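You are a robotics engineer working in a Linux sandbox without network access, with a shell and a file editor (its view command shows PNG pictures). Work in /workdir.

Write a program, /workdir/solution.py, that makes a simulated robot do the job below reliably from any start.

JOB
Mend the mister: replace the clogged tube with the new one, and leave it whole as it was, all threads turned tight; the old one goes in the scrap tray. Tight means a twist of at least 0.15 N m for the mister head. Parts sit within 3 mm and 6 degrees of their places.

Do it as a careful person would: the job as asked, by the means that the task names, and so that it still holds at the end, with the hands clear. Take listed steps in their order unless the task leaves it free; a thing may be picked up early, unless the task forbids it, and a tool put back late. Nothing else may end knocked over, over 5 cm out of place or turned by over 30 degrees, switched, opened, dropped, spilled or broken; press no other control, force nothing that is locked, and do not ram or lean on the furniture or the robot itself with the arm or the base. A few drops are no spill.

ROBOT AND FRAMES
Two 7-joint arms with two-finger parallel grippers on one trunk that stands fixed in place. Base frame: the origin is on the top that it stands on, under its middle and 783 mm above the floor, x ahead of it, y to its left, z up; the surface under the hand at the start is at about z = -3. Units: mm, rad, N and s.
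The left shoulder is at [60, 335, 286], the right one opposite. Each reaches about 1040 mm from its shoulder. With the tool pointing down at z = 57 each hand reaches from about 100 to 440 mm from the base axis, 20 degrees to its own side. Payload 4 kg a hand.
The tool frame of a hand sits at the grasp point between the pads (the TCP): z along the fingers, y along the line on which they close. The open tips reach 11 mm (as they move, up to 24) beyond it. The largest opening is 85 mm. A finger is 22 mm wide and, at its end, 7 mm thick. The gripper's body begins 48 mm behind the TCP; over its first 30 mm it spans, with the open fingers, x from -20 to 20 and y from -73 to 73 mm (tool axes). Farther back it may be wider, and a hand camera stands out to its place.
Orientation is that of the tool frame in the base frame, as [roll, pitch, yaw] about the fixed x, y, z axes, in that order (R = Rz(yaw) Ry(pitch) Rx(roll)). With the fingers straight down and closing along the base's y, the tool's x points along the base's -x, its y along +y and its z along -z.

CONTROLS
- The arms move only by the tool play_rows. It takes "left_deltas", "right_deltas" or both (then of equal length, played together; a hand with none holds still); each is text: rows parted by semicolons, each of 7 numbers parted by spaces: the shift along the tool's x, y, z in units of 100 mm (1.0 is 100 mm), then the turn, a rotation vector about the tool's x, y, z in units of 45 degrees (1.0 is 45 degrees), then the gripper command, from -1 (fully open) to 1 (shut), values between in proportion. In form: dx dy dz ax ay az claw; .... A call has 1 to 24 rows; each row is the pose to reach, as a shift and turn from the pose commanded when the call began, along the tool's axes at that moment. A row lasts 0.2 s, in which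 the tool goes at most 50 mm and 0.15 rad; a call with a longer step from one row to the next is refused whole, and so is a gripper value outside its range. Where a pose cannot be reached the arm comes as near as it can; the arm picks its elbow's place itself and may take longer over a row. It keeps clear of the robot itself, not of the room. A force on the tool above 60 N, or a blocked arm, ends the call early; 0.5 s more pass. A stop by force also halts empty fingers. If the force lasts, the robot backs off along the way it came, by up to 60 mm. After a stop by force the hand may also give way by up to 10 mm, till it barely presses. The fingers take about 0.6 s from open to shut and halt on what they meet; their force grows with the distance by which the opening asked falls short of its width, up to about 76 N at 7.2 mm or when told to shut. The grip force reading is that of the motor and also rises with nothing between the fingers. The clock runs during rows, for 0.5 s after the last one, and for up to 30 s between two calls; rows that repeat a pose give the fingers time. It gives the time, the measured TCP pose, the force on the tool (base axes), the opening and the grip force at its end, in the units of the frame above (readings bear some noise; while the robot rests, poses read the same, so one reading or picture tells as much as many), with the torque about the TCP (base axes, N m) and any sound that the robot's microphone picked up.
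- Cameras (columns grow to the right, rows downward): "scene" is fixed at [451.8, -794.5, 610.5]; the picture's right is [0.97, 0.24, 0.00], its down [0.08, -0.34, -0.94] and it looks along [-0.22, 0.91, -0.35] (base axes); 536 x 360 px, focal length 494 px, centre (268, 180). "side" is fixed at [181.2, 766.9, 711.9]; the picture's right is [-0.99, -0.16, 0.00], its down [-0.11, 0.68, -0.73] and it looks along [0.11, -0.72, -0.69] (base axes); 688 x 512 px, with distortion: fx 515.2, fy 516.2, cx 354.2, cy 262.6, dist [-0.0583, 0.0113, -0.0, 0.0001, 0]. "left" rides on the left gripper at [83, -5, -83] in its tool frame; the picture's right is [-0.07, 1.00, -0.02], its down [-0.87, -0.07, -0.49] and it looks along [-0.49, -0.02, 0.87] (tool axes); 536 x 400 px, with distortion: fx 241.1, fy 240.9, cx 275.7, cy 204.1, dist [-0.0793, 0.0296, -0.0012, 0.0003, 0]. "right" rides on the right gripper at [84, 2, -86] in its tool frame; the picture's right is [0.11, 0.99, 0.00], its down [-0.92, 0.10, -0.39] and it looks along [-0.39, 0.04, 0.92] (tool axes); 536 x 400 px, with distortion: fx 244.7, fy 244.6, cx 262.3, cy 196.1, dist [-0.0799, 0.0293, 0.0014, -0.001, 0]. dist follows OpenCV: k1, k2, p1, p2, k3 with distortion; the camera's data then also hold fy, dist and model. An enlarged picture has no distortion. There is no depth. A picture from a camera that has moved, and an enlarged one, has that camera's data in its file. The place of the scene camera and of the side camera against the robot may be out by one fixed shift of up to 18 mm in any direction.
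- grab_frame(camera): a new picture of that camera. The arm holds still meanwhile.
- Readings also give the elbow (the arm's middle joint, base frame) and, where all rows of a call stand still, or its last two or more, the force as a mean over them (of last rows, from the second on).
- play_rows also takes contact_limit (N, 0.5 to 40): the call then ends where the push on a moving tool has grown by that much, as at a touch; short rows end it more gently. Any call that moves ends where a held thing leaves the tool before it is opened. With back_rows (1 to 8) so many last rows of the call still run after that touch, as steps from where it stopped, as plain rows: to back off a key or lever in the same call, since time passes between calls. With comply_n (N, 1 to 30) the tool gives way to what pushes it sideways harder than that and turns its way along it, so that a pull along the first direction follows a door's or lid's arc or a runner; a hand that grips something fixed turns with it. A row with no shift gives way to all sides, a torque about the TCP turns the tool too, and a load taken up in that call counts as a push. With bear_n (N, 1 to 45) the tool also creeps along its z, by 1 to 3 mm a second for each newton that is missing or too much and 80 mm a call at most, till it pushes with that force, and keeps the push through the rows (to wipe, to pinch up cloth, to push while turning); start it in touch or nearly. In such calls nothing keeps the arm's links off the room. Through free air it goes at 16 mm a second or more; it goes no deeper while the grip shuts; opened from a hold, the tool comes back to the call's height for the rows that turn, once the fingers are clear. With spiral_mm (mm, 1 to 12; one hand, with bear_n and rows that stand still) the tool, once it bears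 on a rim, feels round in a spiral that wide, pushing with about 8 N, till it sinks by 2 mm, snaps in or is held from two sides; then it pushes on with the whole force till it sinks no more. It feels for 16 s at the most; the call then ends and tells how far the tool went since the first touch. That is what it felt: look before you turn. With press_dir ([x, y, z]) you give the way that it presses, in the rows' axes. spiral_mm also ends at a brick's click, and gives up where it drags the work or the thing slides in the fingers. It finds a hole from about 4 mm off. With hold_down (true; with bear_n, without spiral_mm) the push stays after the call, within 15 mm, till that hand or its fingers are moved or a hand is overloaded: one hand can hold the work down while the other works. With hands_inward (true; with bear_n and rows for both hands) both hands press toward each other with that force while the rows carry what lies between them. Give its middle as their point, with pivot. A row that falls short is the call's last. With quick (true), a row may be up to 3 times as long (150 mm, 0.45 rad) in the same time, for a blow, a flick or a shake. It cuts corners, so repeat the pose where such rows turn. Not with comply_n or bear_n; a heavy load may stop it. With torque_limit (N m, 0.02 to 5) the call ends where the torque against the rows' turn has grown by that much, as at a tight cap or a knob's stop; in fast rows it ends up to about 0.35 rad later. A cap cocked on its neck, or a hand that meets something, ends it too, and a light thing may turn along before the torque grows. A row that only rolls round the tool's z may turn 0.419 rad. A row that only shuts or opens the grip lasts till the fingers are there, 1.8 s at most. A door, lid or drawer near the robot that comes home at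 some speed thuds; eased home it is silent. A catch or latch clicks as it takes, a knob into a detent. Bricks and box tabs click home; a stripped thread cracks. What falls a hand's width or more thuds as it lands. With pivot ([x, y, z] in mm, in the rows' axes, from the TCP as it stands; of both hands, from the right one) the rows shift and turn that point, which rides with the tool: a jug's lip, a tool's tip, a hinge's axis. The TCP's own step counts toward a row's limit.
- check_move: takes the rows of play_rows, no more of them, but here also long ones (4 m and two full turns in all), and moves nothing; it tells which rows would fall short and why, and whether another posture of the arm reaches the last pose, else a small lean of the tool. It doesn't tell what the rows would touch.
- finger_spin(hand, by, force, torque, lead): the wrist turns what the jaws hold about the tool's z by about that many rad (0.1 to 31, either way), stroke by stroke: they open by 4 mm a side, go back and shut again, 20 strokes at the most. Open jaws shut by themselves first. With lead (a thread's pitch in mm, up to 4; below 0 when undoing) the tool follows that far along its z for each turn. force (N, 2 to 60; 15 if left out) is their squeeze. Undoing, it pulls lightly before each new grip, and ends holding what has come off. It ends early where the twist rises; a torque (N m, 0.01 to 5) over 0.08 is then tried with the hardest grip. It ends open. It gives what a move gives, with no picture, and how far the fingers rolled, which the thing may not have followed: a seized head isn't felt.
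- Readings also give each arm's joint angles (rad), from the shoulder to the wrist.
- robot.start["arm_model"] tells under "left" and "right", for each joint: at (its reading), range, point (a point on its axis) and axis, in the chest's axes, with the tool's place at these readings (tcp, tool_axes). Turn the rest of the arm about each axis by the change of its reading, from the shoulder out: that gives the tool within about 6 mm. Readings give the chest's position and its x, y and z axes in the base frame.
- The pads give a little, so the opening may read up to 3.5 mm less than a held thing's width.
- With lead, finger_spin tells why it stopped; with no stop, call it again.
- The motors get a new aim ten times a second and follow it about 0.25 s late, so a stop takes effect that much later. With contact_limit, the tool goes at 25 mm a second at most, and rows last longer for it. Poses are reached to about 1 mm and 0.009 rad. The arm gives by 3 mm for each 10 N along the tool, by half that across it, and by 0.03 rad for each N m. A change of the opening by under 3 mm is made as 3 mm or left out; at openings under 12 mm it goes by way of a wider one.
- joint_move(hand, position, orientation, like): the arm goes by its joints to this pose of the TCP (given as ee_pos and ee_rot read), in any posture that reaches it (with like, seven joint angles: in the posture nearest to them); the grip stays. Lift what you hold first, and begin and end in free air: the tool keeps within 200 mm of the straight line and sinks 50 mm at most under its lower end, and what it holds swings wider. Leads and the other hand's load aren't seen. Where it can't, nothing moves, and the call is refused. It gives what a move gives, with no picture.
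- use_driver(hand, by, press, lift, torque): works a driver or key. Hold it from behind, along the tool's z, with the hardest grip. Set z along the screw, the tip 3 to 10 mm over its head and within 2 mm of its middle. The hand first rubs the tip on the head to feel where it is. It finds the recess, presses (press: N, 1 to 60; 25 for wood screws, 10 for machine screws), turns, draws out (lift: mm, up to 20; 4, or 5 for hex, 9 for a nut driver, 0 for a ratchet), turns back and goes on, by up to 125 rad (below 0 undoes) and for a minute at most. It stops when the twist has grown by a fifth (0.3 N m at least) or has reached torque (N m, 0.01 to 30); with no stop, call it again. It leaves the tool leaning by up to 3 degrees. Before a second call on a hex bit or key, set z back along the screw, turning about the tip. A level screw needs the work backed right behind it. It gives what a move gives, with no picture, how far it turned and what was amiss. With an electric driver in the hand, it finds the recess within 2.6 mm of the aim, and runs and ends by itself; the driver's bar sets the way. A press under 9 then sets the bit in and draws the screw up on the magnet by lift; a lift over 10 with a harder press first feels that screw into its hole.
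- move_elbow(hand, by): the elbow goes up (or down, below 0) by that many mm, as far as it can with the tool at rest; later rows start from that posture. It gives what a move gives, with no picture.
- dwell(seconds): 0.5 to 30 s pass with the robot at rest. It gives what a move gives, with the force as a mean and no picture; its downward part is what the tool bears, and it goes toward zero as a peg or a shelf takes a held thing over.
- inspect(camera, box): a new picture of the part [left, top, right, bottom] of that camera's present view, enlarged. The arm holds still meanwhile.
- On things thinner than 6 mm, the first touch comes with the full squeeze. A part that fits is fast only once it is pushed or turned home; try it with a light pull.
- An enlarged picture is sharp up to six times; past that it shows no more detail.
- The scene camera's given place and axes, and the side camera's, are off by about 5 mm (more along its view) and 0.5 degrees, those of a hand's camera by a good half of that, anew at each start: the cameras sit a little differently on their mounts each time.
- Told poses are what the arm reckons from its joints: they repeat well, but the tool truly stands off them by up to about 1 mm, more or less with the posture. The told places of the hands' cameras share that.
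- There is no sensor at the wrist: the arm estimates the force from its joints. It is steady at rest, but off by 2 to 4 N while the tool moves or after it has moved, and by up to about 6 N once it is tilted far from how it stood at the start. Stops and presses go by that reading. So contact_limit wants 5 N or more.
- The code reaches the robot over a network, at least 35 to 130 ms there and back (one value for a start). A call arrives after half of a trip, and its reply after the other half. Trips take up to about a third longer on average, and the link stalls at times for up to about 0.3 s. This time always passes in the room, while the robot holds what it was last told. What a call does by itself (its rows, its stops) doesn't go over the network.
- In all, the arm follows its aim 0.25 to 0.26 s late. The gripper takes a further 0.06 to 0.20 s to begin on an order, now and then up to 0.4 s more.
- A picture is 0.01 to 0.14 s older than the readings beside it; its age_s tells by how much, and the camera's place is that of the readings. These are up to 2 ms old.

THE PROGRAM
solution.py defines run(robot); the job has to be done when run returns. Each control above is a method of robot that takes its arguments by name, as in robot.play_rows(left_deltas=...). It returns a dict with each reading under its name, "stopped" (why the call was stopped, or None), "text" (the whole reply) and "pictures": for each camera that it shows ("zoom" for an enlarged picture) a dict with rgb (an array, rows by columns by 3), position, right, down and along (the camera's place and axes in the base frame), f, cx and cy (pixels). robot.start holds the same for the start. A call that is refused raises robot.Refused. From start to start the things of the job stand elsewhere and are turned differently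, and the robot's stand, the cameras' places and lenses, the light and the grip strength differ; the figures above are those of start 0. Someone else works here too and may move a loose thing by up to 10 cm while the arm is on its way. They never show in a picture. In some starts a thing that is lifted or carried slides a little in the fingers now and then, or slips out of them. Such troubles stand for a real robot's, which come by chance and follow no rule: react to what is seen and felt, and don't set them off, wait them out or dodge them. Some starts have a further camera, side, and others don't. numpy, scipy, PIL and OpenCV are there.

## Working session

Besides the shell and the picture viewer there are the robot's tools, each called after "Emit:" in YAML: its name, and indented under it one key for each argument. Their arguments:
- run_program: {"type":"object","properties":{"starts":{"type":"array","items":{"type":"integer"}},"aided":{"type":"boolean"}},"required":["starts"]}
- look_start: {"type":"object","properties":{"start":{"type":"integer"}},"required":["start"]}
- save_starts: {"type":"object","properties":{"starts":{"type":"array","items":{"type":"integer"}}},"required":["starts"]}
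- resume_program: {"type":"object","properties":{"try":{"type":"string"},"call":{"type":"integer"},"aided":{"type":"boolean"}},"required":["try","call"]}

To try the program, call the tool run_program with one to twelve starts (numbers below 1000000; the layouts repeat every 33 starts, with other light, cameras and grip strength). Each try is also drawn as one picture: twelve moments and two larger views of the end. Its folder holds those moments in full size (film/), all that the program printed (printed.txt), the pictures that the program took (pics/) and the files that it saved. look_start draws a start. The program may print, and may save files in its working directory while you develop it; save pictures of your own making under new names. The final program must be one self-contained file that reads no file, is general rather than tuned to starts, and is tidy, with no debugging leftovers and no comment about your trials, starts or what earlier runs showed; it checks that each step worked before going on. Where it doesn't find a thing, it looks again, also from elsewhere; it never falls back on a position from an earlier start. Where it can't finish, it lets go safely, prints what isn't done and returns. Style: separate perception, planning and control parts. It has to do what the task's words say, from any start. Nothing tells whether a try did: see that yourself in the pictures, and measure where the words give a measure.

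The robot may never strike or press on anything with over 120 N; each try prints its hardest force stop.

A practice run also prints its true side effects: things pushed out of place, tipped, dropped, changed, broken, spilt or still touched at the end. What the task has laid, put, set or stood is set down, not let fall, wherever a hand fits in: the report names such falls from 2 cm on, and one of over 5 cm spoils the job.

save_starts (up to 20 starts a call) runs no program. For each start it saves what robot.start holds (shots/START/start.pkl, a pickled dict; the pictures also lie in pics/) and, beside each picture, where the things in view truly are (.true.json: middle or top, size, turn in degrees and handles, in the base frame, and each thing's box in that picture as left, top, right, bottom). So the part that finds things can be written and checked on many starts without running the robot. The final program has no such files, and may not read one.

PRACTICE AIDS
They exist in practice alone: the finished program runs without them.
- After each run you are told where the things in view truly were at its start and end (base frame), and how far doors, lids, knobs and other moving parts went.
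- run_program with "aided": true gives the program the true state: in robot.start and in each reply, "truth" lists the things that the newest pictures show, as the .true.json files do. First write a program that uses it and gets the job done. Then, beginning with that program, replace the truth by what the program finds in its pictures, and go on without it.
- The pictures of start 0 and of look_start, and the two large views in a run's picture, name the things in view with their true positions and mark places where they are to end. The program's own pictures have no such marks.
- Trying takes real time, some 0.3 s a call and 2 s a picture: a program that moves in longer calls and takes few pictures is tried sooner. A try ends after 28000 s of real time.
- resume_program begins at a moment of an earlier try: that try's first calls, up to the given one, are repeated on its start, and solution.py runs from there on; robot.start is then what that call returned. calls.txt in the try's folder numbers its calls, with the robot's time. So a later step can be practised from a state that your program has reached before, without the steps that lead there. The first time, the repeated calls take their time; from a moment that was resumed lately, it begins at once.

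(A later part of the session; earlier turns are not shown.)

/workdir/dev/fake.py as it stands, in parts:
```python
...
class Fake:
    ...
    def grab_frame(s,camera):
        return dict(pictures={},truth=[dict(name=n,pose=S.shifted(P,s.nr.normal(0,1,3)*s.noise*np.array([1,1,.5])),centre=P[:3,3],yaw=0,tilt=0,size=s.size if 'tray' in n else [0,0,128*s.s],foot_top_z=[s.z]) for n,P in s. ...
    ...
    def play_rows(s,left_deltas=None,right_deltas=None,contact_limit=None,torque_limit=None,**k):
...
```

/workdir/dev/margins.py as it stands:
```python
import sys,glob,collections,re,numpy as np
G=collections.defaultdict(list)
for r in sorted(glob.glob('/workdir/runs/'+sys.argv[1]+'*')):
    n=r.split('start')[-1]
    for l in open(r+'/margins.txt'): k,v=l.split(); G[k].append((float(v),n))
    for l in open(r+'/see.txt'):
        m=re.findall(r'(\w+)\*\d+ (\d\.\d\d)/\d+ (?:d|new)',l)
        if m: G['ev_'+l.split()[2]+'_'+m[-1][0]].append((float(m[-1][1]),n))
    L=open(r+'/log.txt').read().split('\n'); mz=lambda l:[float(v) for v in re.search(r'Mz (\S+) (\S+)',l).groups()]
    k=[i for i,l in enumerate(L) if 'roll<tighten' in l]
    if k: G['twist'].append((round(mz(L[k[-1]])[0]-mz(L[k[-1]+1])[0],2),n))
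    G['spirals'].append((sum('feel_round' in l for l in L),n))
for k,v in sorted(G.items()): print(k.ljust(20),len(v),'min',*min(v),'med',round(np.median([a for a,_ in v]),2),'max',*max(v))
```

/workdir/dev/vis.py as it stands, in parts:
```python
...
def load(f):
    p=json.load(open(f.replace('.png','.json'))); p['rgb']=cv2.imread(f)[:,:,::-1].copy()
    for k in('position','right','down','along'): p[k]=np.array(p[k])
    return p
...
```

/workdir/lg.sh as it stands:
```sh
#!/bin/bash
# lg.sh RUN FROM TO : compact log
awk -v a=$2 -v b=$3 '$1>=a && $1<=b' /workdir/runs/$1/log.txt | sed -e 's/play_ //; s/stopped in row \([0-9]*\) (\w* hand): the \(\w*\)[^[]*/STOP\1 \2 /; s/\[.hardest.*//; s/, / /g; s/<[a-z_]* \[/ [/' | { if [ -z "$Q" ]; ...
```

Emit:
run_program:
  starts: [3011,3013,4044,4027,4040,4053,4054,4056,4058,4043]

```text
start 3011: the program ran to its end; ended at 472 s after 227 calls; force stops 0; side effects: none; picture: runs/025_start3011/film.png
truly, at the start (base frame, mm): mister bottle middle [213.0, 90.0, 55.0], turned -149.0 degrees; new tube middle [316.0, 243.0, 66.0], turned -37.0 degrees; mister head middle [224.0, 97.0, 131.0], turned -149.0 degrees; scrap top [188.0, 308.0, -1.0], turned -86.0 degrees; tube holder middle [316.0, 243.0, 35.0], turned -63.0 degrees; lint roller middle [451.0, 633.0, 137.0], turned -131.0 degrees; scrap tray middle [188.0, 308.0, 10.0], turned -86.0 degrees; laundry detergent middle [626.0, 551.0, 254.0], turned -136.0 degrees; white napkin middle [529.0, 169.0, -5.0], its own corners [[345.0, 354.0, -4.0], [350.0, 7.0, -5.0], [693.0, -2.0, -4.0], [689.0, 345.0, -4.0]], 100% lying open
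truly, at the end (base frame, mm): mister bottle middle [212.0, 89.0, 55.0], turned -151.0 degrees; new tube middle [212.0, 89.0, 70.0], turned -71.0 degrees; mister head middle [201.0, 81.0, 132.0], turned 35.0 degrees; clogged tube middle [197.0, 328.0, 8.0], turned -172.0 degrees; scrap top [188.0, 308.0, -1.0], turned -86.0 degrees; iron rest middle [267.0, -154.0, 8.0], turned -89.0 degrees; tube holder middle [316.0, 243.0, 35.0], turned -63.0 degrees; scrap tray middle [188.0, 308.0, 10.0], turned -86.0 degrees; white napkin middle [529.0, 169.0, -5.0], its own corners [[345.0, 354.0, -4.0], [350.0, 7.0, -5.0], [693.0, -2.0, -4.0], [689.0, 345.0, -4.0]], 100% lying open
Done: the new tube is in, the head is tight and the clogged tube lies in the scrap tray.

start 3013: the program ran to its end; ended at 515 s after 249 calls; force stops 0; side effects: none; picture: runs/025_start3013/film.png
truly, at the start (base frame, mm): mister bottle middle [258.0, 158.0, 57.0], turned 140.0 degrees; new tube middle [283.0, 333.0, 67.0], turned 167.0 degrees; mister head middle [245.0, 161.0, 133.0], turned -13.0 degrees; scrap top [183.0, 311.0, 2.0], turned -90.0 degrees; tube holder middle [283.0, 333.0, 37.0], turned -117.0 degrees; lint roller middle [347.0, 662.0, 140.0], turned -94.0 degrees; scrap tray middle [183.0, 311.0, 12.0], turned -90.0 degrees; iron rest middle [291.0, -103.0, 10.0], turned -83.0 degrees; white napkin middle [520.0, 238.0, -2.0], its own corners [[309.0, 392.0, -1.0], [369.0, 50.0, -2.0], [709.0, 96.0, -1.0], [650.0, 438.0, -1.0]], 100% lying open; cream shawl middle [605.0, -254.0, 83.0], its own corners [[466.0, -114.0, 81.0], [499.0, -421.0, 81.0], [504.0, -418.0, 87.0], [471.0, -115.0, 87.0]], 28% lying open
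truly, at the end (base frame, mm): mister bottle middle [257.0, 158.0, 57.0], turned 144.0 degrees; new tube middle [257.0, 159.0, 71.0], turned -104.0 degrees; mister head middle [245.0, 164.0, 132.0], turned -24.0 degrees; clogged tube middle [195.0, 320.0, 11.0], turned -178.0 degrees; scrap top [183.0, 311.0, 2.0], turned -90.0 degrees; iron rest middle [291.0, -103.0, 10.0], turned -83.0 degrees; tube holder middle [283.0, 333.0, 37.0], turned -117.0 degrees; scrap tray middle [183.0, 311.0, 12.0], turned -90.0 degrees; white napkin middle [520.0, 238.0, -2.0], its own corners [[309.0, 392.0, -1.0], [369.0, 50.0, -2.0], [709.0, 96.0, -1.0], [650.0, 438.0, -1.0]], 100% lying open
Done: the new tube is in, the head is tight and the clogged tube lies in the scrap tray.

start 4044: the program ran to its end; ended at 603 s after 277 calls; force stops 0; side effects: none; picture: runs/025_start4044/film.png
truly, at the start (base frame, mm): mister bottle middle [290.0, 220.0, 54.0], turned 139.0 degrees; new tube middle [330.0, 321.0, 65.0], turned -90.0 degrees; mister head middle [300.0, 211.0, 132.0], turned 139.0 degrees; scrap top [247.0, 376.0, -4.0], turned -81.0 degrees; iron rest middle [247.0, -61.0, 5.0], turned -97.0 degrees; tube holder middle [330.0, 321.0, 34.0], turned -114.0 degrees; lint roller middle [487.0, 665.0, 135.0], turned -106.0 degrees; white napkin middle [549.0, 218.0, -7.0], its own corners [[381.0, 416.0, -7.0], [358.0, 70.0, -7.0], [699.0, 34.0, -6.0], [723.0, 380.0, -6.0]], 100% lying open; laundry detergent middle [630.0, 645.0, 252.0], turned -67.0 degrees; cream shawl middle [515.0, -281.0, 78.0], its own corners [[414.0, -112.0, 75.0], [373.0, -418.0, 76.0], [378.0, -417.0, 82.0], [418.0, -114.0, 81.0]], 28% lying open; scrap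 tray middle [247.0, 376.0, 7.0], turned -81.0 degrees; maroon wrap middle [491.0, -296.0, 58.0], its own corners [[399.0, -110.0, 54.0], [354.0, -468.0, 54.0], [360.0, -462.0, 59.0], [404.0, -113.0, 59.0]], 29% lying open; peg basket middle [595.0, 747.0, 579.0], turned -97.0 degrees; green scarf middle [486.0, -292.0, 45.0], its own corners [[393.0, -109.0, 42.0], [350.0, -451.0, 43.0], [356.0, -450.0, 45.0], [399.0, -111.0, 44.0]], 28% lying open
truly, at the end (base frame, mm): mister bottle middle [290.0, 220.0, 54.0], turned 132.0 degrees; new tube middle [290.0, 221.0, 69.0], turned -122.0 degrees; mister head middle [278.0, 213.0, 132.0], turned 32.0 degrees; clogged tube middle [235.0, 362.0, 6.0], turned 13.0 degrees; scrap top [247.0, 376.0, -4.0], turned -81.0 degrees; tube holder middle [330.0, 321.0, 34.0], turned -114.0 degrees; iron rest middle [247.0, -61.0, 5.0], turned -97.0 degrees; scrap tray middle [247.0, 376.0, 7.0], turned -81.0 degrees; white napkin middle [549.0, 218.0, -7.0], its own corners [[381.0, 416.0, -6.0], [358.0, 74.0, -7.0], [698.0, 34.0, -6.0], [723.0, 380.0, -6.0]], 100% lying open
Trying to put the clogged tube in the scrap tray: the left arm was stopped (out of reach).
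Trying to put the clogged tube in the scrap tray: there is no room to lay the tube in the tray.
Done: the new tube is in, the head is tight and the clogged tube lies in the scrap tray.

start 4027: the program ran to its end; ended at 442 s after 214 calls; force stops 0; side effects: none; picture: runs/025_start4027/film.png
truly, at the start (base frame, mm): mister bottle middle [357.0, 219.0, 51.0], turned -141.0 degrees; new tube middle [348.0, 367.0, 62.0], turned 123.0 degrees; mister head middle [367.0, 227.0, 127.0], turned -141.0 degrees; scrap top [231.0, 374.0, -4.0], turned -95.0 degrees; iron rest middle [275.0, -77.0, 4.0], turned -95.0 degrees; white napkin middle [568.0, 211.0, -7.0], its own corners [[393.0, 404.0, -7.0], [382.0, 58.0, -7.0], [724.0, 33.0, -6.0], [736.0, 380.0, -7.0]], 100% lying open; tube holder middle [348.0, 367.0, 32.0], turned -84.0 degrees; scrap tray middle [231.0, 374.0, 7.0], turned -95.0 degrees; cream shawl middle [551.0, -288.0, 77.0], its own corners [[444.0, -123.0, 75.0], [414.0, -430.0, 76.0], [419.0, -428.0, 81.0], [448.0, -125.0, 81.0]], 28% lying open
truly, at the end (base frame, mm): mister bottle middle [357.0, 216.0, 51.0], turned -150.0 degrees; new tube middle [356.0, 217.0, 66.0], turned 66.0 degrees; mister head middle [370.0, 216.0, 127.0], turned 179.0 degrees; clogged tube middle [225.0, 386.0, 5.0], turned -19.0 degrees; scrap top [231.0, 374.0, -4.0], turned -95.0 degrees; tube holder middle [348.0, 367.0, 32.0], turned -84.0 degrees; iron rest middle [275.0, -77.0, 4.0], turned -95.0 degrees; white napkin middle [568.0, 211.0, -7.0], its own corners [[393.0, 404.0, -7.0], [382.0, 58.0, -7.0], [724.0, 33.0, -6.0], [736.0, 380.0, -7.0]], 100% lying open; scrap tray middle [231.0, 374.0, 7.0], turned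 -95.0 degrees
Done: the new tube is in, the head is tight and the clogged tube lies in the scrap tray.

start 4040: the program ran to its end; ended at 417 s after 207 calls; force stops 0; side effects: none; picture: runs/025_start4040/film.png
truly, at the start (base frame, mm): mister bottle middle [323.0, -6.0, 58.0], turned -162.0 degrees; new tube middle [380.0, 119.0, 69.0], turned -90.0 degrees; mister head middle [316.0, -17.0, 135.0], turned 58.0 degrees; scrap top [246.0, 253.0, 3.0], turned -85.0 degrees; tube holder middle [380.0, 119.0, 39.0], turned -90.0 degrees; iron rest middle [249.0, -195.0, 13.0], turned -102.0 degrees; scrap tray middle [246.0, 253.0, 14.0], turned -85.0 degrees; white napkin middle [573.0, 58.0, 0.0], its own corners [[421.0, 270.0, 0.0], [370.0, -74.0, -1.0], [708.0, -137.0, 0.0], [759.0, 206.0, 0.0]], 100% lying open; lint roller middle [571.0, 573.0, 141.0], turned -76.0 degrees; laundry detergent middle [701.0, 487.0, 258.0], turned -104.0 degrees
truly, at the end (base frame, mm): mister bottle middle [322.0, -5.0, 58.0], turned -164.0 degrees; new tube middle [322.0, -5.0, 73.0], turned -125.0 degrees; mister head middle [323.0, 8.0, 134.0], turned -96.0 degrees; clogged tube middle [257.0, 266.0, 12.0], turned -176.0 degrees; scrap top [246.0, 253.0, 3.0], turned -85.0 degrees; iron rest middle [249.0, -195.0, 13.0], turned -102.0 degrees; tube holder middle [380.0, 119.0, 39.0], turned -90.0 degrees; white napkin middle [573.0, 58.0, 0.0], its own corners [[421.0, 270.0, 0.0], [370.0, -74.0, -1.0], [708.0, -137.0, 0.0], [759.0, 206.0, 0.0]], 100% lying open; scrap tray middle [246.0, 253.0, 14.0], turned -85.0 degrees; green scarf middle [469.0, -445.0, 51.0], its own corners [[392.0, -255.0, 48.0], [321.0, -593.0, 49.0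], [326.0, -591.0, 51.0], [397.0, -257.0, 51.0]], 28% lying open; cream shawl middle [499.0, -436.0, 84.0], its own corners [[412.0, -260.0, 82.0], [346.0, -562.0, 82.0], [352.0, -561.0, 88.0], [416.0, -262.0, 88.0]], 28% lying open; maroon wrap middle [473.0, -449.0, 64.0], its own corners [[397.0, -256.0, 60.0], [324.0, -609.0, 61.0], [330.0, -604.0, 66.0], [402.0, -259.0, 65.0]], 29% lying open; striped towel middle [487.0, -450.0, 37.0], its own corners [[398.0, -251.0, 33.0], [326.0, -597.0, 34.0], [331.0, -599.0, 40.0], [403.0, -254.0, 39.0]], 27% lying open; navy towel middle [501.0, -443.0, 13.0], its own corners [[414.0, -247.0, 9.0], [345.0, -584.0, 9.0], [350.0, -586.0, 16.0], [419.0, -250.0, 16.0]], 28% lying open
Done: the new tube is in, the head is tight and the clogged tube lies in the scrap tray.

start 4053: the program ran to its end; ended at 483 s after 225 calls; force stops 0; side effects: none; picture: runs/025_start4053/film.png
truly, at the start (base frame, mm): mister bottle middle [289.0, 43.0, 54.0], turned -176.0 degrees; new tube middle [283.0, 124.0, 64.0], turned 144.0 degrees; mister head middle [276.0, 43.0, 131.0], turned -2.0 degrees; scrap top [229.0, 279.0, -2.0], turned -107.0 degrees; tube holder middle [283.0, 124.0, 34.0], turned -55.0 degrees; iron rest middle [282.0, -171.0, 6.0], turned -95.0 degrees; scrap tray middle [229.0, 279.0, 8.0], turned -107.0 degrees; white napkin middle [539.0, 153.0, -6.0], its own corners [[351.0, 334.0, -5.0], [363.0, -12.0, -6.0], [706.0, -15.0, -5.0], [696.0, 332.0, -5.0]], 100% lying open; cream shawl middle [554.0, -346.0, 79.0], its own corners [[436.0, -188.0, 77.0], [426.0, -497.0, 77.0], [431.0, -495.0, 83.0], [441.0, -190.0, 83.0]], 28% lying open; lint roller middle [436.0, 700.0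, 137.0], turned -102.0 degrees
truly, at the end (base frame, mm): mister bottle middle [291.0, 42.0, 54.0], turned -177.0 degrees; new tube middle [291.0, 43.0, 68.0], turned 131.0 degrees; mister head middle [288.0, 29.0, 129.0], turned 75.0 degrees; clogged tube middle [240.0, 285.0, 7.0], turned 156.0 degrees; scrap top [229.0, 279.0, -2.0], turned -107.0 degrees; tube holder middle [283.0, 124.0, 34.0], turned -55.0 degrees; iron rest middle [282.0, -171.0, 6.0], turned -95.0 degrees; white napkin middle [539.0, 153.0, -6.0], its own corners [[351.0, 334.0, -5.0], [363.0, -12.0, -6.0], [706.0, -15.0, -5.0], [696.0, 332.0, -5.0]], 100% lying open; scrap tray middle [229.0, 279.0, 8.0], turned -107.0 degrees; green scarf middle [526.0, -361.0, 46.0], its own corners [[416.0, -187.0, 43.0], [406.0, -532.0, 44.0], [411.0, -530.0, 46.0], [421.0, -189.0, 45.0]], 28% lying open; maroon wrap middle [531.0, -363.0, 59.0], its own corners [[422.0, -187.0, 55.0], [412.0, -548.0, 56.0], [417.0, -541.0, 60.0], [426.0, -190.0, 60.0]], 29% lying open; cream shawl middle [554.0, -346.0, 79.0], its own corners [[436.0, -188.0, 77.0], [426.0, -497.0, 77.0], [431.0, -495.0, 83.0], [441.0, -190.0, 83.0]], 28% lying open; striped towel middle [545.0, -362.0, 32.0], its own corners [[421.0, -182.0, 28.0], [412.0, -536.0, 29.0], [417.0, -536.0, 34.0], [426.0, -184.0, 34.0]], 27% lying open; navy towel middle [557.0, -353.0, 8.0], its own corners [[436.0, -175.0, 4.0], [428.0, -520.0, 4.0], [434.0, -520.0, 11.0], [442.0, -177.0, 11.0]], 28% lying open
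Done: the new tube is in, the head is tight and the clogged tube lies in the scrap tray.

start 4054: the program ran to its end; ended at 452 s after 227 calls; force stops 0; side effects: none; picture: runs/025_start4054/film.png
truly, at the start (base frame, mm): mister bottle middle [323.0, 138.0, 53.0], turned -161.0 degrees; new tube middle [256.0, 344.0, 64.0], turned 83.0 degrees; mister head middle [335.0, 142.0, 129.0], turned -161.0 degrees; scrap top [181.0, 291.0, -3.0], turned -82.0 degrees; lid middle [471.0, 647.0, 378.0], turned -49.0 degrees; laundry detergent middle [471.0, 647.0, 253.0], turned -49.0 degrees; iron rest middle [338.0, -140.0, 7.0], turned -80.0 degrees; tube holder middle [256.0, 344.0, 33.0], turned -60.0 degrees; white napkin middle [517.0, 252.0, -6.0], its own corners [[294.0, 387.0, -6.0], [382.0, 51.0, -6.0], [718.0, 125.0, -5.0], [630.0, 461.0, -6.0]], 100% lying open; lint roller middle [315.0, 745.0, 137.0], turned -97.0 degrees; scrap tray middle [181.0, 291.0, 9.0], turned -82.0 degrees; cream shawl middle [643.0, -231.0, 79.0], its own corners [[493.0, -104.0, 76.0], [552.0, -407.0, 77.0], [556.0, -404.0, 83.0], [498.0, -105.0, 82.0]], 28% lying open; maroon wrap middle [624.0, -254.0, 59.0], its own corners [[479.0, -106.0, 54.0], [549.0, -460.0, 55.0], [553.0, -452.0, 60.0], [484.0, -107.0, 60.0]], 29% lying open
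truly, at the end (base frame, mm): mister bottle middle [323.0, 139.0, 53.0], turned -163.0 degrees; new tube middle [324.0, 139.0, 68.0], turned 127.0 degrees; mister head middle [320.0, 152.0, 129.0], turned -74.0 degrees; clogged tube middle [174.0, 303.0, 7.0], turned -165.0 degrees; scrap top [181.0, 291.0, -3.0], turned -82.0 degrees; iron rest middle [338.0, -140.0, 7.0], turned -80.0 degrees; scrap tray middle [181.0, 291.0, 9.0], turned -82.0 degrees; white napkin middle [517.0, 252.0, -6.0], its own corners [[294.0, 387.0, -5.0], [382.0, 51.0, -6.0], [718.0, 125.0, -5.0], [630.0, 461.0, -6.0]], 100% lying open; tube holder middle [256.0, 344.0, 33.0], turned -60.0 degrees; green scarf middle [619.0, -252.0, 46.0], its own corners [[473.0, -107.0, 43.0], [540.0, -446.0, 44.0], [545.0, -442.0, 46.0], [478.0, -108.0, 45.0]], 28% lying open; cream shawl middle [643.0, -231.0, 79.0], its own corners [[493.0, -104.0, 76.0], [552.0, -407.0, 77.0], [556.0, -404.0, 83.0], [498.0, -105.0, 82.0]], 28% lying open; maroon wrap middle [624.0, -254.0, 59.0], its own corners [[479.0, -106.0, 54.0], [549.0, -460.0, 55.0], [553.0, -452.0, 60.0], [484.0, -107.0, 60.0]], 29% lying open; striped towel middle [638.0, -250.0, 32.0], its own corners [[477.0, -101.0, 28.0], [547.0, -448.0, 29.0], [552.0, -447.0, 34.0], [483.0, -102.0, 33.0]], 27% lying open
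Done: the new tube is in, the head is tight and the clogged tube lies in the scrap tray.

start 4056: the program ran to its end; ended at 419 s after 219 calls; force stops 0; side effects: none; picture: runs/025_start4056/film.png
truly, at the start (base frame, mm): mister bottle middle [293.0, 136.0, 58.0], turned -163.0 degrees; new tube middle [383.0, 268.0, 71.0], turned 116.0 degrees; mister head middle [297.0, 151.0, 145.0], turned -105.0 degrees; scrap top [295.0, 324.0, -6.0], turned -107.0 degrees; tube holder middle [383.0, 268.0, 36.0], turned -85.0 degrees; iron rest middle [284.0, -94.0, 4.0], turned -98.0 degrees; scrap tray middle [295.0, 324.0, 4.0], turned -107.0 degrees; laundry detergent middle [668.0, 578.0, 250.0], turned -148.0 degrees; white napkin middle [590.0, 180.0, -9.0], its own corners [[424.0, 381.0, -9.0], [396.0, 35.0, -9.0], [737.0, -5.0, -8.0], [765.0, 341.0, -9.0]], 100% lying open; lint roller middle [561.0, 744.0, 134.0], turned -88.0 degrees
truly, at the end (base frame, mm): mister bottle middle [293.0, 136.0, 58.0], turned -164.0 degrees; new tube middle [293.0, 137.0, 75.0], turned 83.0 degrees; mister head middle [304.0, 146.0, 145.0], turned -139.0 degrees; clogged tube middle [303.0, 325.0, 4.0], turned 166.0 degrees; scrap top [295.0, 324.0, -6.0], turned -107.0 degrees; iron rest middle [284.0, -94.0, 4.0], turned -98.0 degrees; tube holder middle [383.0, 268.0, 36.0], turned -85.0 degrees; scrap tray middle [295.0, 324.0, 4.0], turned -107.0 degrees; white napkin middle [590.0, 180.0, -9.0], its own corners [[424.0, 381.0, -9.0], [396.0, 35.0, -9.0], [737.0, -5.0, -8.0], [765.0, 340.0, -9.0]], 100% lying open
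Done: the new tube is in, the head is tight and the clogged tube lies in the scrap tray.

start 4058: the program ran to its end; ended at 404 s after 208 calls; force stops 0; side effects: none; picture: runs/025_start4058/film.png
truly, at the start (base frame, mm): mister bottle middle [242.0, 122.0, 58.0], turned 153.0 degrees; new tube middle [300.0, 283.0, 69.0], turned -85.0 degrees; mister head middle [240.0, 136.0, 141.0], turned -80.0 degrees; scrap top [206.0, 281.0, -4.0], turned -94.0 degrees; laundry detergent middle [537.0, 621.0, 252.0], turned -38.0 degrees; lint roller middle [345.0, 691.0, 138.0], turned -50.0 degrees; tube holder middle [300.0, 283.0, 36.0], turned -97.0 degrees; peg basket middle [491.0, 715.0, 570.0], turned -87.0 degrees; iron rest middle [283.0, -140.0, 6.0], turned -87.0 degrees; scrap tray middle [206.0, 281.0, 7.0], turned -94.0 degrees; white napkin middle [535.0, 185.0, -7.0], its own corners [[336.0, 353.0, -6.0], [371.0, 8.0, -7.0], [714.0, 29.0, -6.0], [679.0, 375.0, -6.0]], 100% lying open
truly, at the end (base frame, mm): mister bottle middle [242.0, 122.0, 58.0], turned 148.0 degrees; new tube middle [242.0, 122.0, 73.0], turned -139.0 degrees; mister head middle [252.0, 113.0, 140.0], turned 139.0 degrees; clogged tube middle [213.0, 284.0, 7.0], turned 174.0 degrees; scrap top [206.0, 281.0, -4.0], turned -94.0 degrees; iron rest middle [283.0, -140.0, 6.0], turned -87.0 degrees; tube holder middle [300.0, 283.0, 36.0], turned -97.0 degrees; scrap tray middle [206.0, 281.0, 7.0], turned -94.0 degrees; white napkin middle [535.0, 185.0, -6.0], its own corners [[336.0, 353.0, -6.0], [371.0, 8.0, -7.0], [713.0, 30.0, -6.0], [679.0, 374.0, -6.0]], 100% lying open
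Done: the new tube is in, the head is tight and the clogged tube lies in the scrap tray.

start 4043: the program ran to its end; ended at 571 s after 262 calls; force stops 0; side effects: none; picture: runs/025_start4043/film.png
truly, at the start (base frame, mm): mister bottle middle [299.0, 72.0, 58.0], turned 151.0 degrees; new tube middle [379.0, 151.0, 69.0], turned 168.0 degrees; mister head middle [311.0, 65.0, 138.0], turned 151.0 degrees; scrap top [282.0, 256.0, -1.0], turned -99.0 degrees; scrap tray middle [282.0, 256.0, 10.0], turned -99.0 degrees; tube holder middle [379.0, 151.0, 37.0], turned -94.0 degrees; iron rest middle [278.0, -183.0, 8.0], turned -98.0 degrees; white napkin middle [584.0, 92.0, -5.0], its own corners [[418.0, 292.0, -5.0], [391.0, -54.0, -5.0], [732.0, -94.0, -4.0], [760.0, 252.0, -4.0]], 100% lying open; lint roller middle [535.0, 557.0, 138.0], turned -31.0 degrees
truly, at the end (base frame, mm): mister bottle middle [285.0, 62.0, 58.0], turned 164.0 degrees; new tube middle [285.0, 63.0, 73.0], turned 157.0 degrees; mister head middle [272.0, 66.0, 138.0], turned -16.0 degrees; clogged tube middle [289.0, 265.0, 9.0], turned 174.0 degrees; scrap top [282.0, 256.0, -1.0], turned -99.0 degrees; tube holder middle [379.0, 151.0, 37.0], turned -94.0 degrees; iron rest middle [278.0, -183.0, 8.0], turned -98.0 degrees; scrap tray middle [282.0, 256.0, 10.0], turned -99.0 degrees; white napkin middle [584.0, 92.0, -5.0], its own corners [[418.0, 292.0, -5.0], [391.0, -54.0, -5.0], [732.0, -94.0, -4.0], [760.0, 252.0, -4.0]], 100% lying open
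Done: the new tube is in, the head is tight and the clogged tube lies in the scrap tray.
```

```bash
cd /workdir; python dev/margins.py 025; echo; W=125 ./lg.sh 025_start4043 8 300 | grep " R \[" ; sed -n '1,8p' runs/025_start4043/see.txt | cut -c1-170
```

```text
ev_check_clo         12 min 0.49 4027 med 0.62 max 0.72 4044
ev_check_head        20 min 0.33 4043 med 0.55 max 0.62 3013
ev_check_new         10 min 0.46 4040 med 0.52 max 0.62 4044
ev_locat_bottle      30 min 0.44 3011 med 0.57 max 0.71 4054
ev_locat_clo         32 min 0.37 3011 med 0.56 max 0.75 4054
ev_locat_head        149 min 0.41 4053 med 0.63 max 0.71 4058
ev_locat_holder      10 min 0.49 4053 med 0.6 max 0.77 4056
ev_locat_mister      10 min 0.36 4040 med 0.48 max 0.55 4058
ev_locat_new         30 min 0.4 4040 med 0.62 max 0.8 4053
ev_locat_tray        21 min 0.46 4044 med 0.62 max 0.7 3011
gripoff_bot          10 min 0.1 4027 med 0.55 max 0.9 4040
gripoff_clo          11 min 0.2 4058 med 0.5 max 1.0 3011
gripoff_mis          108 min 0.1 4027 med 0.4 max 1.5 4058
gripoff_new          10 min 0.1 4058 med 0.5 max 0.8 4056
lower10_clo          1 min -7.0 4044 med -7.0 max -7.0 4044
lower10_mis          10 min -5.4 4044 med -0.05 max 2.8 4040
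lower1_clo           10 min -1.4 4043 med -0.95 max -0.6 4044
lower4_mis           10 min -1.1 4056 med 1.6 max 5.9 3011
lower4_new           10 min -0.2 4044 med 1.1 max 2.7 4027
seated10_tilt        10 min 0.0 4040 med 0.1 max 0.2 4053
seated10_xy          10 min 0.2 4058 med 0.65 max 2.5 3011
seated10_z           10 min -0.5 4043 med 0.4 max 1.1 4027
seated115_tilt       10 min 0.0 3011 med 0.1 max 0.4 4053
seated115_xy         10 min 0.1 4044 med 0.65 max 2.1 4053
seated115_z          10 min -0.2 4058 med 0.3 max 0.8 4043
seated124_tilt       10 min 0.0 3011 med 0.0 max 0.0 4058
seated124_xy         10 min 0.1 4054 med 0.8 max 1.1 4058
seated124_z          10 min -9.6 4044 med -8.25 max -4.7 3013
spirals              10 min 0 3013 med 0.0 max 1 4053
tray                 129 min 8.3 4058 med 10.1 max 14.0 4040
twist                10 min 0.47 4054 med 0.72 max 0.96 4043
width_bot            10 min -6.1 3011 med -2.95 max 0.0 4044
width_clo            11 min -0.5 3013 med -0.2 max 0.1 4044
width_mis            108 min -0.4 4027 med 0.0 max 0.2 4053
width_new            10 min -0.6 3011 med -0.2 max 0.1 4044

9 t 36.7 joint move_joints<swing<travel [] R [298.3 0.5 75.5] F [-1.7 -2.0 -4.4] Mz -0.18 0.07 w 85.2 q7 0.6  
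10 t 37.5 move<settle<go [1] R [298.1 0.6 75.5] F [-1.6 -2.1 -4.3] Mz -0.17 0.08 w 85.2 q7 0.6  
13 t 40.1 move<settle<reach [1] R [299.0 0.9 76.3] F [-1.1 -2.2 -5.0] Mz -0.08 0.08 w 85.2 q7 0.5  
14 t 43.5 feel<grip<_grip2 [14 8.0] R [298.2 66.5 68.7] F [-1.6 -2.7 -5.1] Mz -0.3 0.07 w 85.2 q7 0.5  
15 t 45.5 set_opening<grip<_grip2 [3] R [297.8 66.7 68.7] F [-1.7 -2.9 -4.6] Mz -0.31 0.08 w 56.8 q7 0.5  
63 t 157.4 move<keep_station<seek [1] R [297.5 66.3 68.8] F [-2.4 -2.0 -4.9] Mz -0.29 -0.11 w 56.8 q7 0.5  
88 t 209.2 move<keep_station<seek [1] R [298.1 66.7 68.5] F [-1.9 -2.5 -6.8] Mz -0.23 -0.04 w 56.8 q7 0.5  
258 t 566.9 move<keep_station<seek [1] R [298.3 66.4 68.6] F [-1.4 -1.9 -5.4] Mz -0.25 0.11 w 55.2 q7 0.5  
261 t 568.9 set_opening<release<clear_hands [3] R [298.2 66.4 68.7] F [-0.8 -2.4 -4.9] Mz -0.16 0.11 w 85.2 q7 0.5  
262 t 570.6 move<clear_hands<attempt [6] R [299.2 1.3 76.6] F [-2.7 -1.5 -5.2] Mz -0.38 0.11 w 85.2 q7 0.5  
L1 c8 locat mister True 3s | mister*3 0.49/290 new
L1 c8 locat mister head True 5s | bottle*1 0.36/213 | head*1 0.25/234 | head*29 0.66/291 new
L1 c8 locat tube holder True 1s | holder*3 0.56/152 new
L1 c8 locat new tube True 0s | new*1 0.59/122 | new*1 -1.50/0 new
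L1 c8 locat scrap tray True 4s | tray*3 0.65/161 new
L2 c12 locat bottle True 2s | holder*1 0.74/179 | tray*1 0.66/126 | head*1 0.64/401 | bottle*1 0.66/220 d1.4 s0.995
L3 c17 locat mister head True 1s | bottle*1 0.44/136 | holder*1 0.65/161 | tray*1 0.65/126 | head*1 0.66/428 d0.9
L4 c22 locat mister head True 1s | bottle*1 0.53/146 | holder*1 0.69/177 | tray*1 0.65/155 | head*1 0.69/428 d0.4
```

```bash
cd /workdir; n=$(grep -m1 "out of reach" runs/025_start4044/log.txt | cut -d' ' -f1); Q=1 W=300 ./lg.sh 025_start4044 $((n-6)) $((n+5))
```

```text
1 t 5.4 joint move_joints<swing<swing [] R [655.7 -36.2 321.3] F [-1.6 2.1 0.0] Mz -0.52 -0.01 w 85.0 q [0.4 0.4 -0.0 1.8 0.9 0.0 0.9]  
2 t 10.3 joint move_joints<swing<swing [] R [300.3 -40.1 300.1] F [-0.8 1.6 1.1] Mz -0.27 -0.01 w 85.0 q [0.0 0.3 -0.0 2.3 1.9 -1.3 -0.6]  
3 t 11.1 move<settle<go [1] R [300.4 -39.9 300.0] F [-1.1 1.6 1.0] Mz -0.31 -0.01 w 85.0 q [0.0 0.3 -0.0 2.3 1.9 -1.3 -0.6]  
4 t 19.2 joint move_joints<swing<travel [] L [289.8 260.0 329.9] F [0.3 0.5 1.1] Mz 0.13 -0.29 w 85.0 q [0.2 -0.2 -0.0 1.9 -0.0 1.4 -0.3]  
5 t 20.0 move<settle<go [1] L [289.9 260.1 329.9] F [0.5 0.6 1.2] Mz 0.12 -0.3 w 85.0 q [0.2 -0.2 -0.0 1.9 -0.0 1.4 -0.3]  
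```

```bash
cd /workdir; grep -n -i -E "reach\b.*(short|out of)|fell short|out of" runs/025_start4044/log.txt | cut -c1-60 | head -3; grep -c "" runs/025_start4044/log.txt; Q=1 W=165 ./lg.sh 025_start4044 100 135 | grep -v "settle" | head -22; echo; grep -n "reach" runs/025_start4044/calls.txt | head -3 | cut -c1-400
```

```text
209
103 t 237.4 feel<grip<_grip2 [14 8.0] L [294.9 228.8 149.5] F [-1.9 -1.7 4.0] Mz 0.07 -0.56 w 32.5 q [-0.1 0.5 -0.0 2.1 -0.5 1.1 -0.4]  
104 t 239.0 set_opening<grip<_grip2 [3] L [295.0 228.8 149.6] F [-2.0 -0.9 4.1] Mz 0.09 -0.55 w 11.5 q [-0.1 0.5 -0.0 2.1 -0.5 1.1 -0.4]  
105 t 241.2 feel<pick<scrap_old_tube [8 40.0] L [294.8 228.5 165.4] F [-3.0 -1.8 3.3] Mz 0.06 -0.55 w 11.5 q [-0.1 0.4 -0.0 2.1 -0.5 1.2 -0.4]  
106 t 246.3 feel<pick<scrap_old_tube [23 12] L [294.9 228.8 279.7] F [-3.3 -2.1 3.4] Mz 0.13 -0.54 w 11.5 q [-0.1 0.2 0.0 1.9 -0.4 1.5 -0.6]  
107 t 251.3 joint move_joints<swing<travel [] L [398.1 294.6 315.5] F [-0.1 0.7 -1.1] Mz 0.03 -0.55 w 11.5 q [-0.0 0.2 -0.3 1.7 0.2 1.4 0.7]  
108 t 259.2 joint move_joints<swing<travel [] L [249.6 325.2 124.7] F [0.3 1.1 0.5] Mz 0.02 -0.65 w 11.5 q [0.3 0.5 -0.7 2.4 0.8 1.1 2.7]  
117 t 272.4 travel<go<bring [24] L [243.2 318.3 313.3] F [-0.4 -0.7 -0.4] Mz -0.06 -0.66 w 11.5 q [0.1 0.4 -0.7 1.9 0.4 1.9 0.7]  
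118 t 277.7 travel<go<bring [24] L [269.1 309.8 248.4] F [0.2 -0.5 0.3] Mz -0.01 -0.65 w 11.5 q [0.5 0.5 0.0 1.8 0.2 1.7 -1.7]  
119 t 281.7 travel<go<bring [17] L [398.4 189.6 71.0] F [0.3 -0.8 1.3] Mz 0.05 -0.65 w 11.2 q [0.7 1.0 0.3 1.4 -0.0 1.5 -2.7]  
126 t 287.8 feel<lower<_lower2 [8 8.0] L [399.3 188.5 32.1] F [-1.5 0.1 1.2] Mz 0.0 -0.66 w 11.2 q [0.6 1.0 0.3 1.4 -0.1 1.4 -2.7]  
127 t 291.5 feel<lower<_lower2 [14 6] L [399.4 188.4 19.7] F [-2.0 -0.3 3.0] Mz -0.1 -0.66 w 11.2 q [0.6 1.1 0.3 1.4 -0.1 1.4 -2.7] STOP14 force ["stopped in row 14 
128 t 293.0 set_opening<release<let_go [3] L [399.4 188.3 19.9] F [-1.7 -1.3 1.9] Mz -0.13 -0.7 w 32.5 q [0.6 1.1 0.3 1.4 -0.1 1.4 -2.7]  
129 t 294.2 move<let_go<put_down [3] L [412.3 177.5 79.0] F [-0.9 0.0 0.2] Mz -0.15 -0.66 w 32.5 q [0.7 1.0 0.3 1.3 -0.1 1.5 -2.7]  
132 t 297.6 travel<go<reach [8] L [403.7 217.3 86.2] F [-1.8 -1.7 2.2] Mz 0.13 -0.66 w 32.5 q [0.1 0.6 0.1 2.0 -0.5 0.8 -2.0]  
```

```bash
cd /workdir; W=135 ./lg.sh 025_start4043 175 262 | grep -E "lower|tighten|feel<grip|put_in|feel_round"; grep -E "check" runs/025_start4043/see.txt | cut -c1-150; tail -7 runs/025_start4043/see.txt | cut -c1-150
```

```text
182 t 352.3 feel<lower<_lower2 [7 8.0] L [297.8 72.2 181.9] F [1.2 0.2 -0.6] Mz -0.05 -0.27 w 23.5 q7 -0.4  
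183 t 353.9 feel<lower<_lower2 [9 6] L [297.2 71.7 180.5] F [2.2 -0.3 -2.3] Mz -0.12 -0.28 w 23.5 q7 -0.4 STOP5 force ["stopped in row 
184 t 371.2 feel_round<put_in<put_head_on [3 10 5 [-0.0069999428334733965 0.0015926138966496695 0.9999742318586535]] L [295.4 67.9 177.
185 t 376.6 roll<tighten<screw_head_on [24 0.35] L [295.3 68.2 175.8] F [6.8 4.5 -0.4] Mz -0.13 -0.03 w 23.5 q7 2.4  
193 t 395.5 feel<grip<_grip2 [14 8.0] L [298.3 70.3 179.8] F [-1.0 -0.5 -1.4] Mz -0.03 -0.1 w 48.0 q7 -0.5  
195 t 402.8 roll<tighten<screw_head_on [24 0.35] L [298.1 70.9 178.5] F [-2.7 2.0 1.0] Mz -0.05 -0.1 w 23.5 q7 2.5  
203 t 420.5 feel<grip<_grip2 [14 8.0] L [298.4 72.6 178.1] F [0.9 1.4 -1.1] Mz 0.02 0.01 w 48.5 q7 -0.5  
205 t 427.5 roll<tighten<screw_head_on [24 0.35] L [297.7 72.0 176.9] F [-2.1 1.3 1.8] Mz 0.04 -0.22 w 23.5 q7 2.4  
213 t 445.6 feel<grip<_grip2 [14 8.0] L [298.7 71.5 176.6] F [-0.7 -0.4 -1.7] Mz 0.02 -0.18 w 48.5 q7 -0.4  
215 t 452.6 roll<tighten<screw_head_on [24 0.35] L [298.3 71.5 176.6] F [0.7 -0.2 -0.7] Mz -0.13 -0.04 w 23.5 q7 0.5  
216 t 458.0 roll<tighten<screw_head_on [24 0.35] L [297.9 71.8 176.1] F [-0.1 -0.1 -1.9] Mz -0.01 -0.13 w 23.5 q7 1.5  
217 t 464.6 roll<tighten<screw_head_on [24 0.35] L [298.5 71.8 175.6] F [1.2 1.6 -1.9] Mz 0.0 -0.12 w 23.5 q7 2.5  
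225 t 482.4 feel<grip<_grip2 [14 8.0] L [298.7 71.9 175.3] F [-0.1 0.1 -1.9] Mz -0.04 -0.38 w 48.5 q7 -0.5  
227 t 491.0 roll<tighten<screw_head_on [24 0.35] L [298.4 71.4 175.1] F [0.1 -0.8 0.3] Mz -0.06 -0.19 w 23.5 q7 0.5  
228 t 496.4 roll<tighten<screw_head_on [24 0.35] L [298.2 72.2 174.1] F [0.5 -3.4 -2.3] Mz -0.08 -0.13 w 23.5 q7 1.5  
229 t 503.0 roll<tighten<screw_head_on [24 0.35] L [298.5 72.4 173.8] F [-3.6 6.8 3.8] Mz 0.09 -0.2 w 23.5 q7 2.4  
237 t 520.6 feel<grip<_grip2 [14 8.0] L [298.6 71.6 174.0] F [0.7 0.4 -1.8] Mz 0.08 -0.23 w 48.5 q7 -0.5  
239 t 528.0 roll<tighten<screw_head_on [24 0.35] L [298.4 71.8 173.8] F [1.3 -0.7 0.5] Mz -0.03 -0.1 w 23.5 q7 0.5  
240 t 533.4 roll<tighten<screw_head_on [24 0.35] L [298.5 72.0 173.4] F [-0.1 -1.0 -1.6] Mz 0.0 -0.11 w 23.5 q7 1.5  
241 t 538.8 roll<tighten<screw_head_on [24 0.35] L [298.0 72.1 173.0] F [-0.6 1.2 -1.3] Mz 0.03 -0.24 w 23.5 q7 2.4  
249 t 556.7 feel<grip<_grip2 [14 8.0] L [298.7 72.0 172.7] F [-0.3 -0.1 -1.1] Mz 0.13 -0.02 w 48.5 q7 -0.5  
251 t 559.4 roll<tighten<screw_head_on [24 0.35] L [299.2 72.0 172.9] F [0.8 0.1 -1.9] Mz 0.02 -0.23 w 24.0 q7 -0.5 STOP3 torque ['stop
252 t 560.4 roll<tighten<screw_head_on [2] L [299.3 72.1 172.6] F [1.0 0.2 -0.3] Mz 0.14 -0.34 w 24.0 q7 -0.4  
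253 t 561.3 roll<tighten<screw_head_on [2] L [299.5 72.1 172.5] F [0.1 -0.7 0.8] Mz 0.05 -0.23 w 24.0 q7 -0.4  
254 t 562.3 roll<tighten<screw_head_on [2] L [299.2 72.1 172.6] F [-1.1 3.7 -1.3] Mz 0.49 -0.81 w 24.0 q7 -0.4  
255 t 563.3 roll<tighten<screw_head_on [2] L [299.5 72.4 172.6] F [-1.5 2.1 -0.1] Mz 0.86 -1.12 w 23.5 q7 -0.4  
L11 c100 check mister head None 2s | head*1 0.36/117 | head*5 0.37/116 | head*27 0.37/117 d1.8
L15 c127 check clogged tube None 1s | clo*1 0.63/218 | clo*5 0.63/217 d1.3
L19 c152 check new tube None 0s | new*1 0.51/170 | new*5 0.52/169 d2.2
L23 c180 check mister head None 2s | head*1 0.32/159 | head*5 0.33/157 | head*27 0.33/155 d3.9
L24 c191 locat mister head True 0s | bottle*1 0.50/145 | holder*1 0.65/211 | tray*1 0.55/131 | head*1 0.62/395 d3.8
L25 c201 locat mister head True 0s | bottle*1 0.53/147 | holder*1 0.73/223 | tray*1 0.54/138 | head*1 0.56/408 d1.2
L26 c211 locat mister head True 0s | bottle*1 0.53/146 | holder*1 0.64/211 | tray*1 0.54/139 | head*1 0.63/405 d1.7
L27 c223 locat mister head True 0s | bottle*1 0.54/135 | holder*1 0.73/225 | tray*1 0.55/140 | head*1 0.57/419 d1.0
L28 c235 locat mister head True 0s | bottle*1 0.53/136 | holder*1 0.67/213 | tray*1 0.57/141 | head*1 0.64/416 d0.9
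L29 c247 locat mister head True 1s | bottle*1 0.54/134 | holder*1 0.73/226 | tray*1 0.56/140 | head*1 0.55/427 d1.1
L30 c260 locat mister head True 0s | bottle*1 0.56/132 | holder*1 0.73/225 | tray*1 0.54/141 | head*1 0.55/423 d2.8
```

```bash
cd /workdir; ls runs/025_start4043/film | tail -4; tail -4 runs/025_start4043/calls.txt | cut -c1-260; for r in runs/02[45]_*; do echo -n "${r##*start}: "; python - $r <<'EOF'
import sys,glob,pickle
print(*[pickle.load(open(f,'rb'))['readings']['right_grip_width'] for f in sorted(glob.glob(sys.argv[1]+'/look0*.pkl'))[2::3]])
EOF
done; Q=1 W=400 ./lg.sh 025_start4044 109 116
```

```text
08_309s.png
09_391s.png
10_465s.png
11_571s.png
259 567.0 s grab_frame
260 567.1 s grab_frame
261 568.9 s play_rows
262 570.6 s play_rows
3006: 55.1 55.1 54.7 54.7 54.7 54.7 54.7 54.7
3007: 59.3 59.3 59.3 59.3 59.3 59.3 59.3 59.3 59.3
3008: 52.7 52.7 52.7 52.7 52.7 52.7 52.7 52.5 51.7
3009: 61.6 61.6 61.6 61.6 61.6 61.6 61.6 61.6 61.6
3010: 60.8 60.8 60.8 60.8 60.8 60.8 60.8 60.8 60.8
3011: 85.2 85.2
3012: 56.4 56.4 56.4 56.4 56.4 56.4 56.4 55.6
3013: 49.8 49.8 48.6 48.6 48.6 48.6 48.6 48.6 48.6 48.6 48.6
3014: 55.6 55.6 55.6 55.2 55.2 55.2 55.2 54.4 54.0
3015: 57.4 57.4 57.4 57.4 57.4 57.4 57.4 57.4 57.4
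3016: 58.8 58.8 58.8 58.8 58.8 58.8 58.8 58.5
3025: 50.0 50.0 50.0 50.0 50.0 50.0 50.0 50.0
3011: 48.8 48.8 48.5 48.5 48.5 48.5 52.8 52.8 52.8
3013: 49.8 49.8 49.0 49.0 49.0 49.0 49.0 49.0 49.0
4027: 51.6 51.6 51.6 51.2 51.2 51.2 51.2 51.2
4040: 50.4 50.4 49.9 49.9 49.9 49.9 49.9 49.9
4043: 56.8 56.8 56.8 56.8 56.8 56.8 56.8 56.5 56.0 55.2
4044: 55.3 55.3 55.3 55.3 54.9 54.9 54.9 54.9 54.9 53.9 53.9
4053: 51.3 51.3 51.3 51.3 51.3 51.3 51.3 51.3 51.3
4054: 50.5 50.5 50.5 50.5 50.5 50.0 50.0 50.0
4056: 59.6 59.6 59.6 59.6 59.6 59.6 59.6 59.6
4058: 58.0 58.0 58.0 57.6 57.6 57.6 57.6 57.6
109 t 260.0 move<settle<go [1] L [249.6 325.3 124.7] F [0.5 1.1 0.4] Mz 0.04 -0.64 w 11.5 q [0.3 0.5 -0.7 2.4 0.8 1.1 2.7]  
112 t 261.3 move<settle<reach [1] L [249.4 325.2 123.6] F [0.6 -0.2 -0.9] Mz 0.1 -0.65 w 11.5 q [0.3 0.5 -0.7 2.4 0.8 1.1 2.7]  
115 t 264.4 move<settle<bring [2] L [250.6 324.6 123.2] F [0.0 0.6 -0.6] Mz 0.08 -0.63 w 11.5 q [-0.1 0.9 -1.5 2.5 1.0 1.5 2.3]  
116 t 265.2 move<settle<bring [1] L [250.7 324.6 123.5] F [0.7 1.0 -0.9] Mz 0.16 -0.63 w 11.5 q [-0.1 0.9 -1.5 2.5 1.0 1.5 2.3]  
```

View /workdir/runs/025_start4043/film.png

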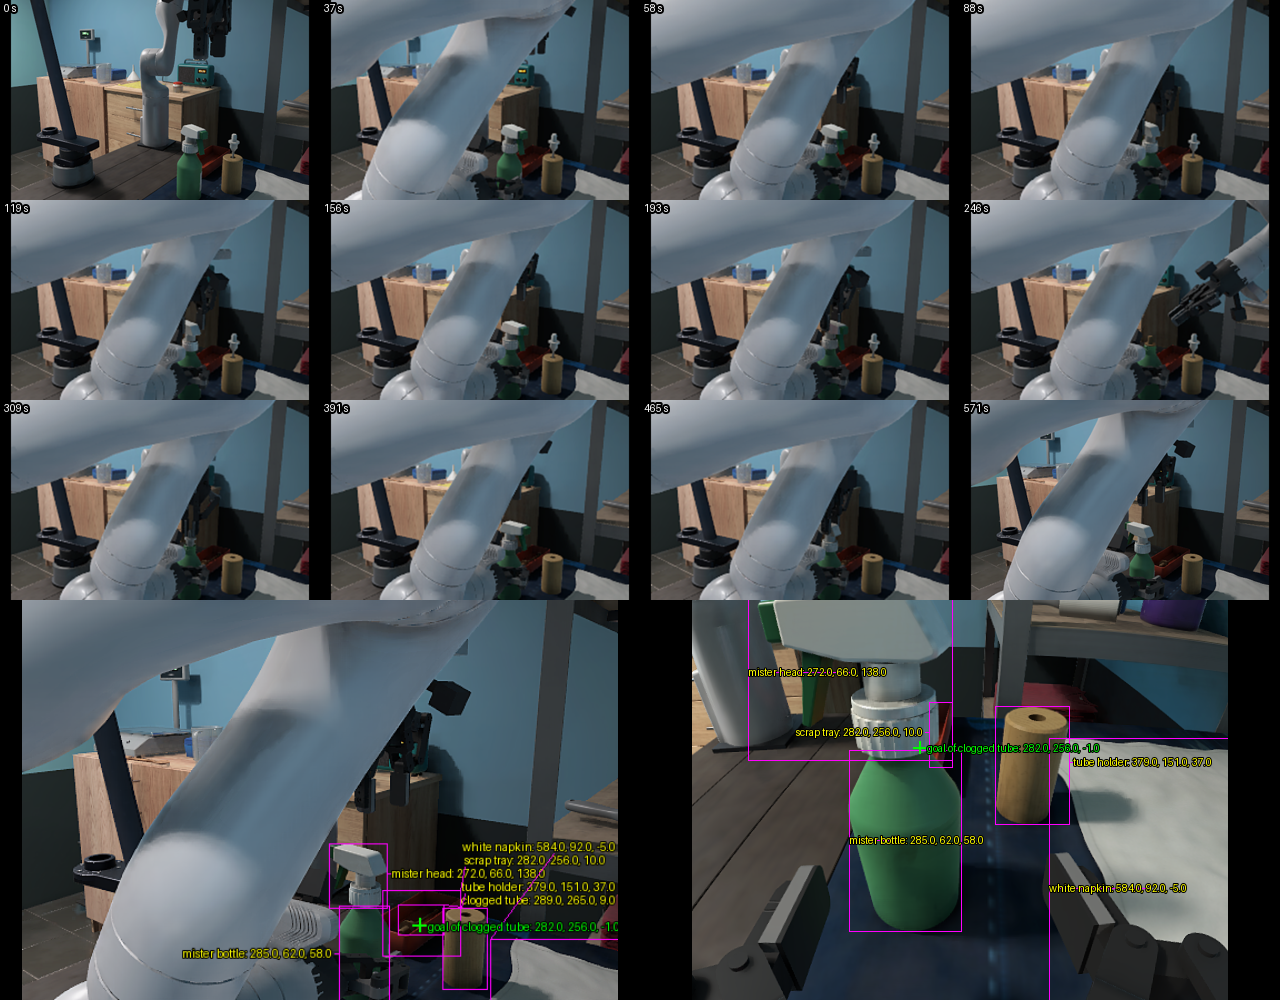

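```bash
cd /workdir; cat > solution.py <<'EOF'
import cv2, numpy as np
def run(robot):
    ims=[]
    def see(tag,r):
        p=robot.grab_frame(camera='right'); t=[t for t in p['truth'] if t['name']=='mister bottle'][0]
        print(tag,r.get('right_grip_width'),r.get('right_gripper_force'),r.get('right_contact_force'),t['centre'],t['tilt'],t['yaw']); ims.append(p['pictures']['right']['rgb'])
    see('held',robot.start)
    see('open',robot.play_rows(right_deltas='0 0 0 0 0 0 -1;0 0 0 0 0 0 -1;0 0 0 0 0 0 -1'))
    see('wait',robot.dwell(seconds=1))
    for k in range(3): see('back',robot.play_rows(right_deltas='-0.01 0 -0.1 0 0 0 -1'))
    cv2.imwrite('m.png',np.hstack([i[100:,100:450] for i in ims[:2]+ims[3:4]])[...,::-1])
EOF
```

```text
(no output)
```

Emit:
resume_program:
  try: "025_start4043"
  call: 260
  aided: true

```text
start 4043: the program ran to its end; ended at 573 s after 11 calls; force stops 0; side effects: the hand isn't clear of ms bottle; picture: runs/026_start4043/film.png
truly, at the start (base frame, mm): mister bottle middle [299.0, 72.0, 58.0], turned 151.0 degrees; new tube middle [379.0, 151.0, 69.0], turned 168.0 degrees; mister head middle [311.0, 65.0, 138.0], turned 151.0 degrees; scrap top [282.0, 256.0, -1.0], turned -99.0 degrees; scrap tray middle [282.0, 256.0, 10.0], turned -99.0 degrees; tube holder middle [379.0, 151.0, 37.0], turned -94.0 degrees; iron rest middle [278.0, -183.0, 8.0], turned -98.0 degrees; white napkin middle [584.0, 92.0, -5.0], its own corners [[418.0, 292.0, -5.0], [391.0, -54.0, -5.0], [732.0, -94.0, -4.0], [760.0, 252.0, -4.0]], 100% lying open; lint roller middle [535.0, 557.0, 138.0], turned -31.0 degrees
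truly, at the end (base frame, mm): mister bottle middle [285.0, 62.0, 58.0], turned 165.0 degrees; new tube middle [285.0, 62.0, 73.0], turned 159.0 degrees; mister head middle [272.0, 66.0, 138.0], turned -16.0 degrees; clogged tube middle [289.0, 265.0, 9.0], turned 174.0 degrees; scrap top [282.0, 256.0, -1.0], turned -99.0 degrees; tube holder middle [379.0, 151.0, 37.0], turned -94.0 degrees; iron rest middle [278.0, -183.0, 8.0], turned -98.0 degrees; scrap tray middle [282.0, 256.0, 10.0], turned -99.0 degrees; white napkin middle [584.0, 92.0, -5.0], its own corners [[418.0, 292.0, -5.0], [391.0, -54.0, -5.0], [732.0, -94.0, -4.0], [760.0, 252.0, -4.0]], 100% lying open
held 55.2 49.3 [-0.8, -2.2, -5.9] [299.0, 72.0, 60.0] 0 165.0
open 85.2 0.0 [-0.8, -2.4, -5.1] [285.0, 63.0, 58.0] 0 165.0
wait 85.2 0.1 [-0.9, -2.3, -5.1] [285.0, 62.0, 58.0] 0 165.0
back 85.2 0.0 [-1.1, -1.3, -6.8] [285.0, 62.0, 58.0] 0 165.0
back 85.2 0.1 [-0.6, -2.8, -4.1] [285.0, 62.0, 58.0] 0 165.0
back 85.2 0.1 [-1.2, -2.3, -5.8] [285.0, 62.0, 58.0] 0 165.0
```

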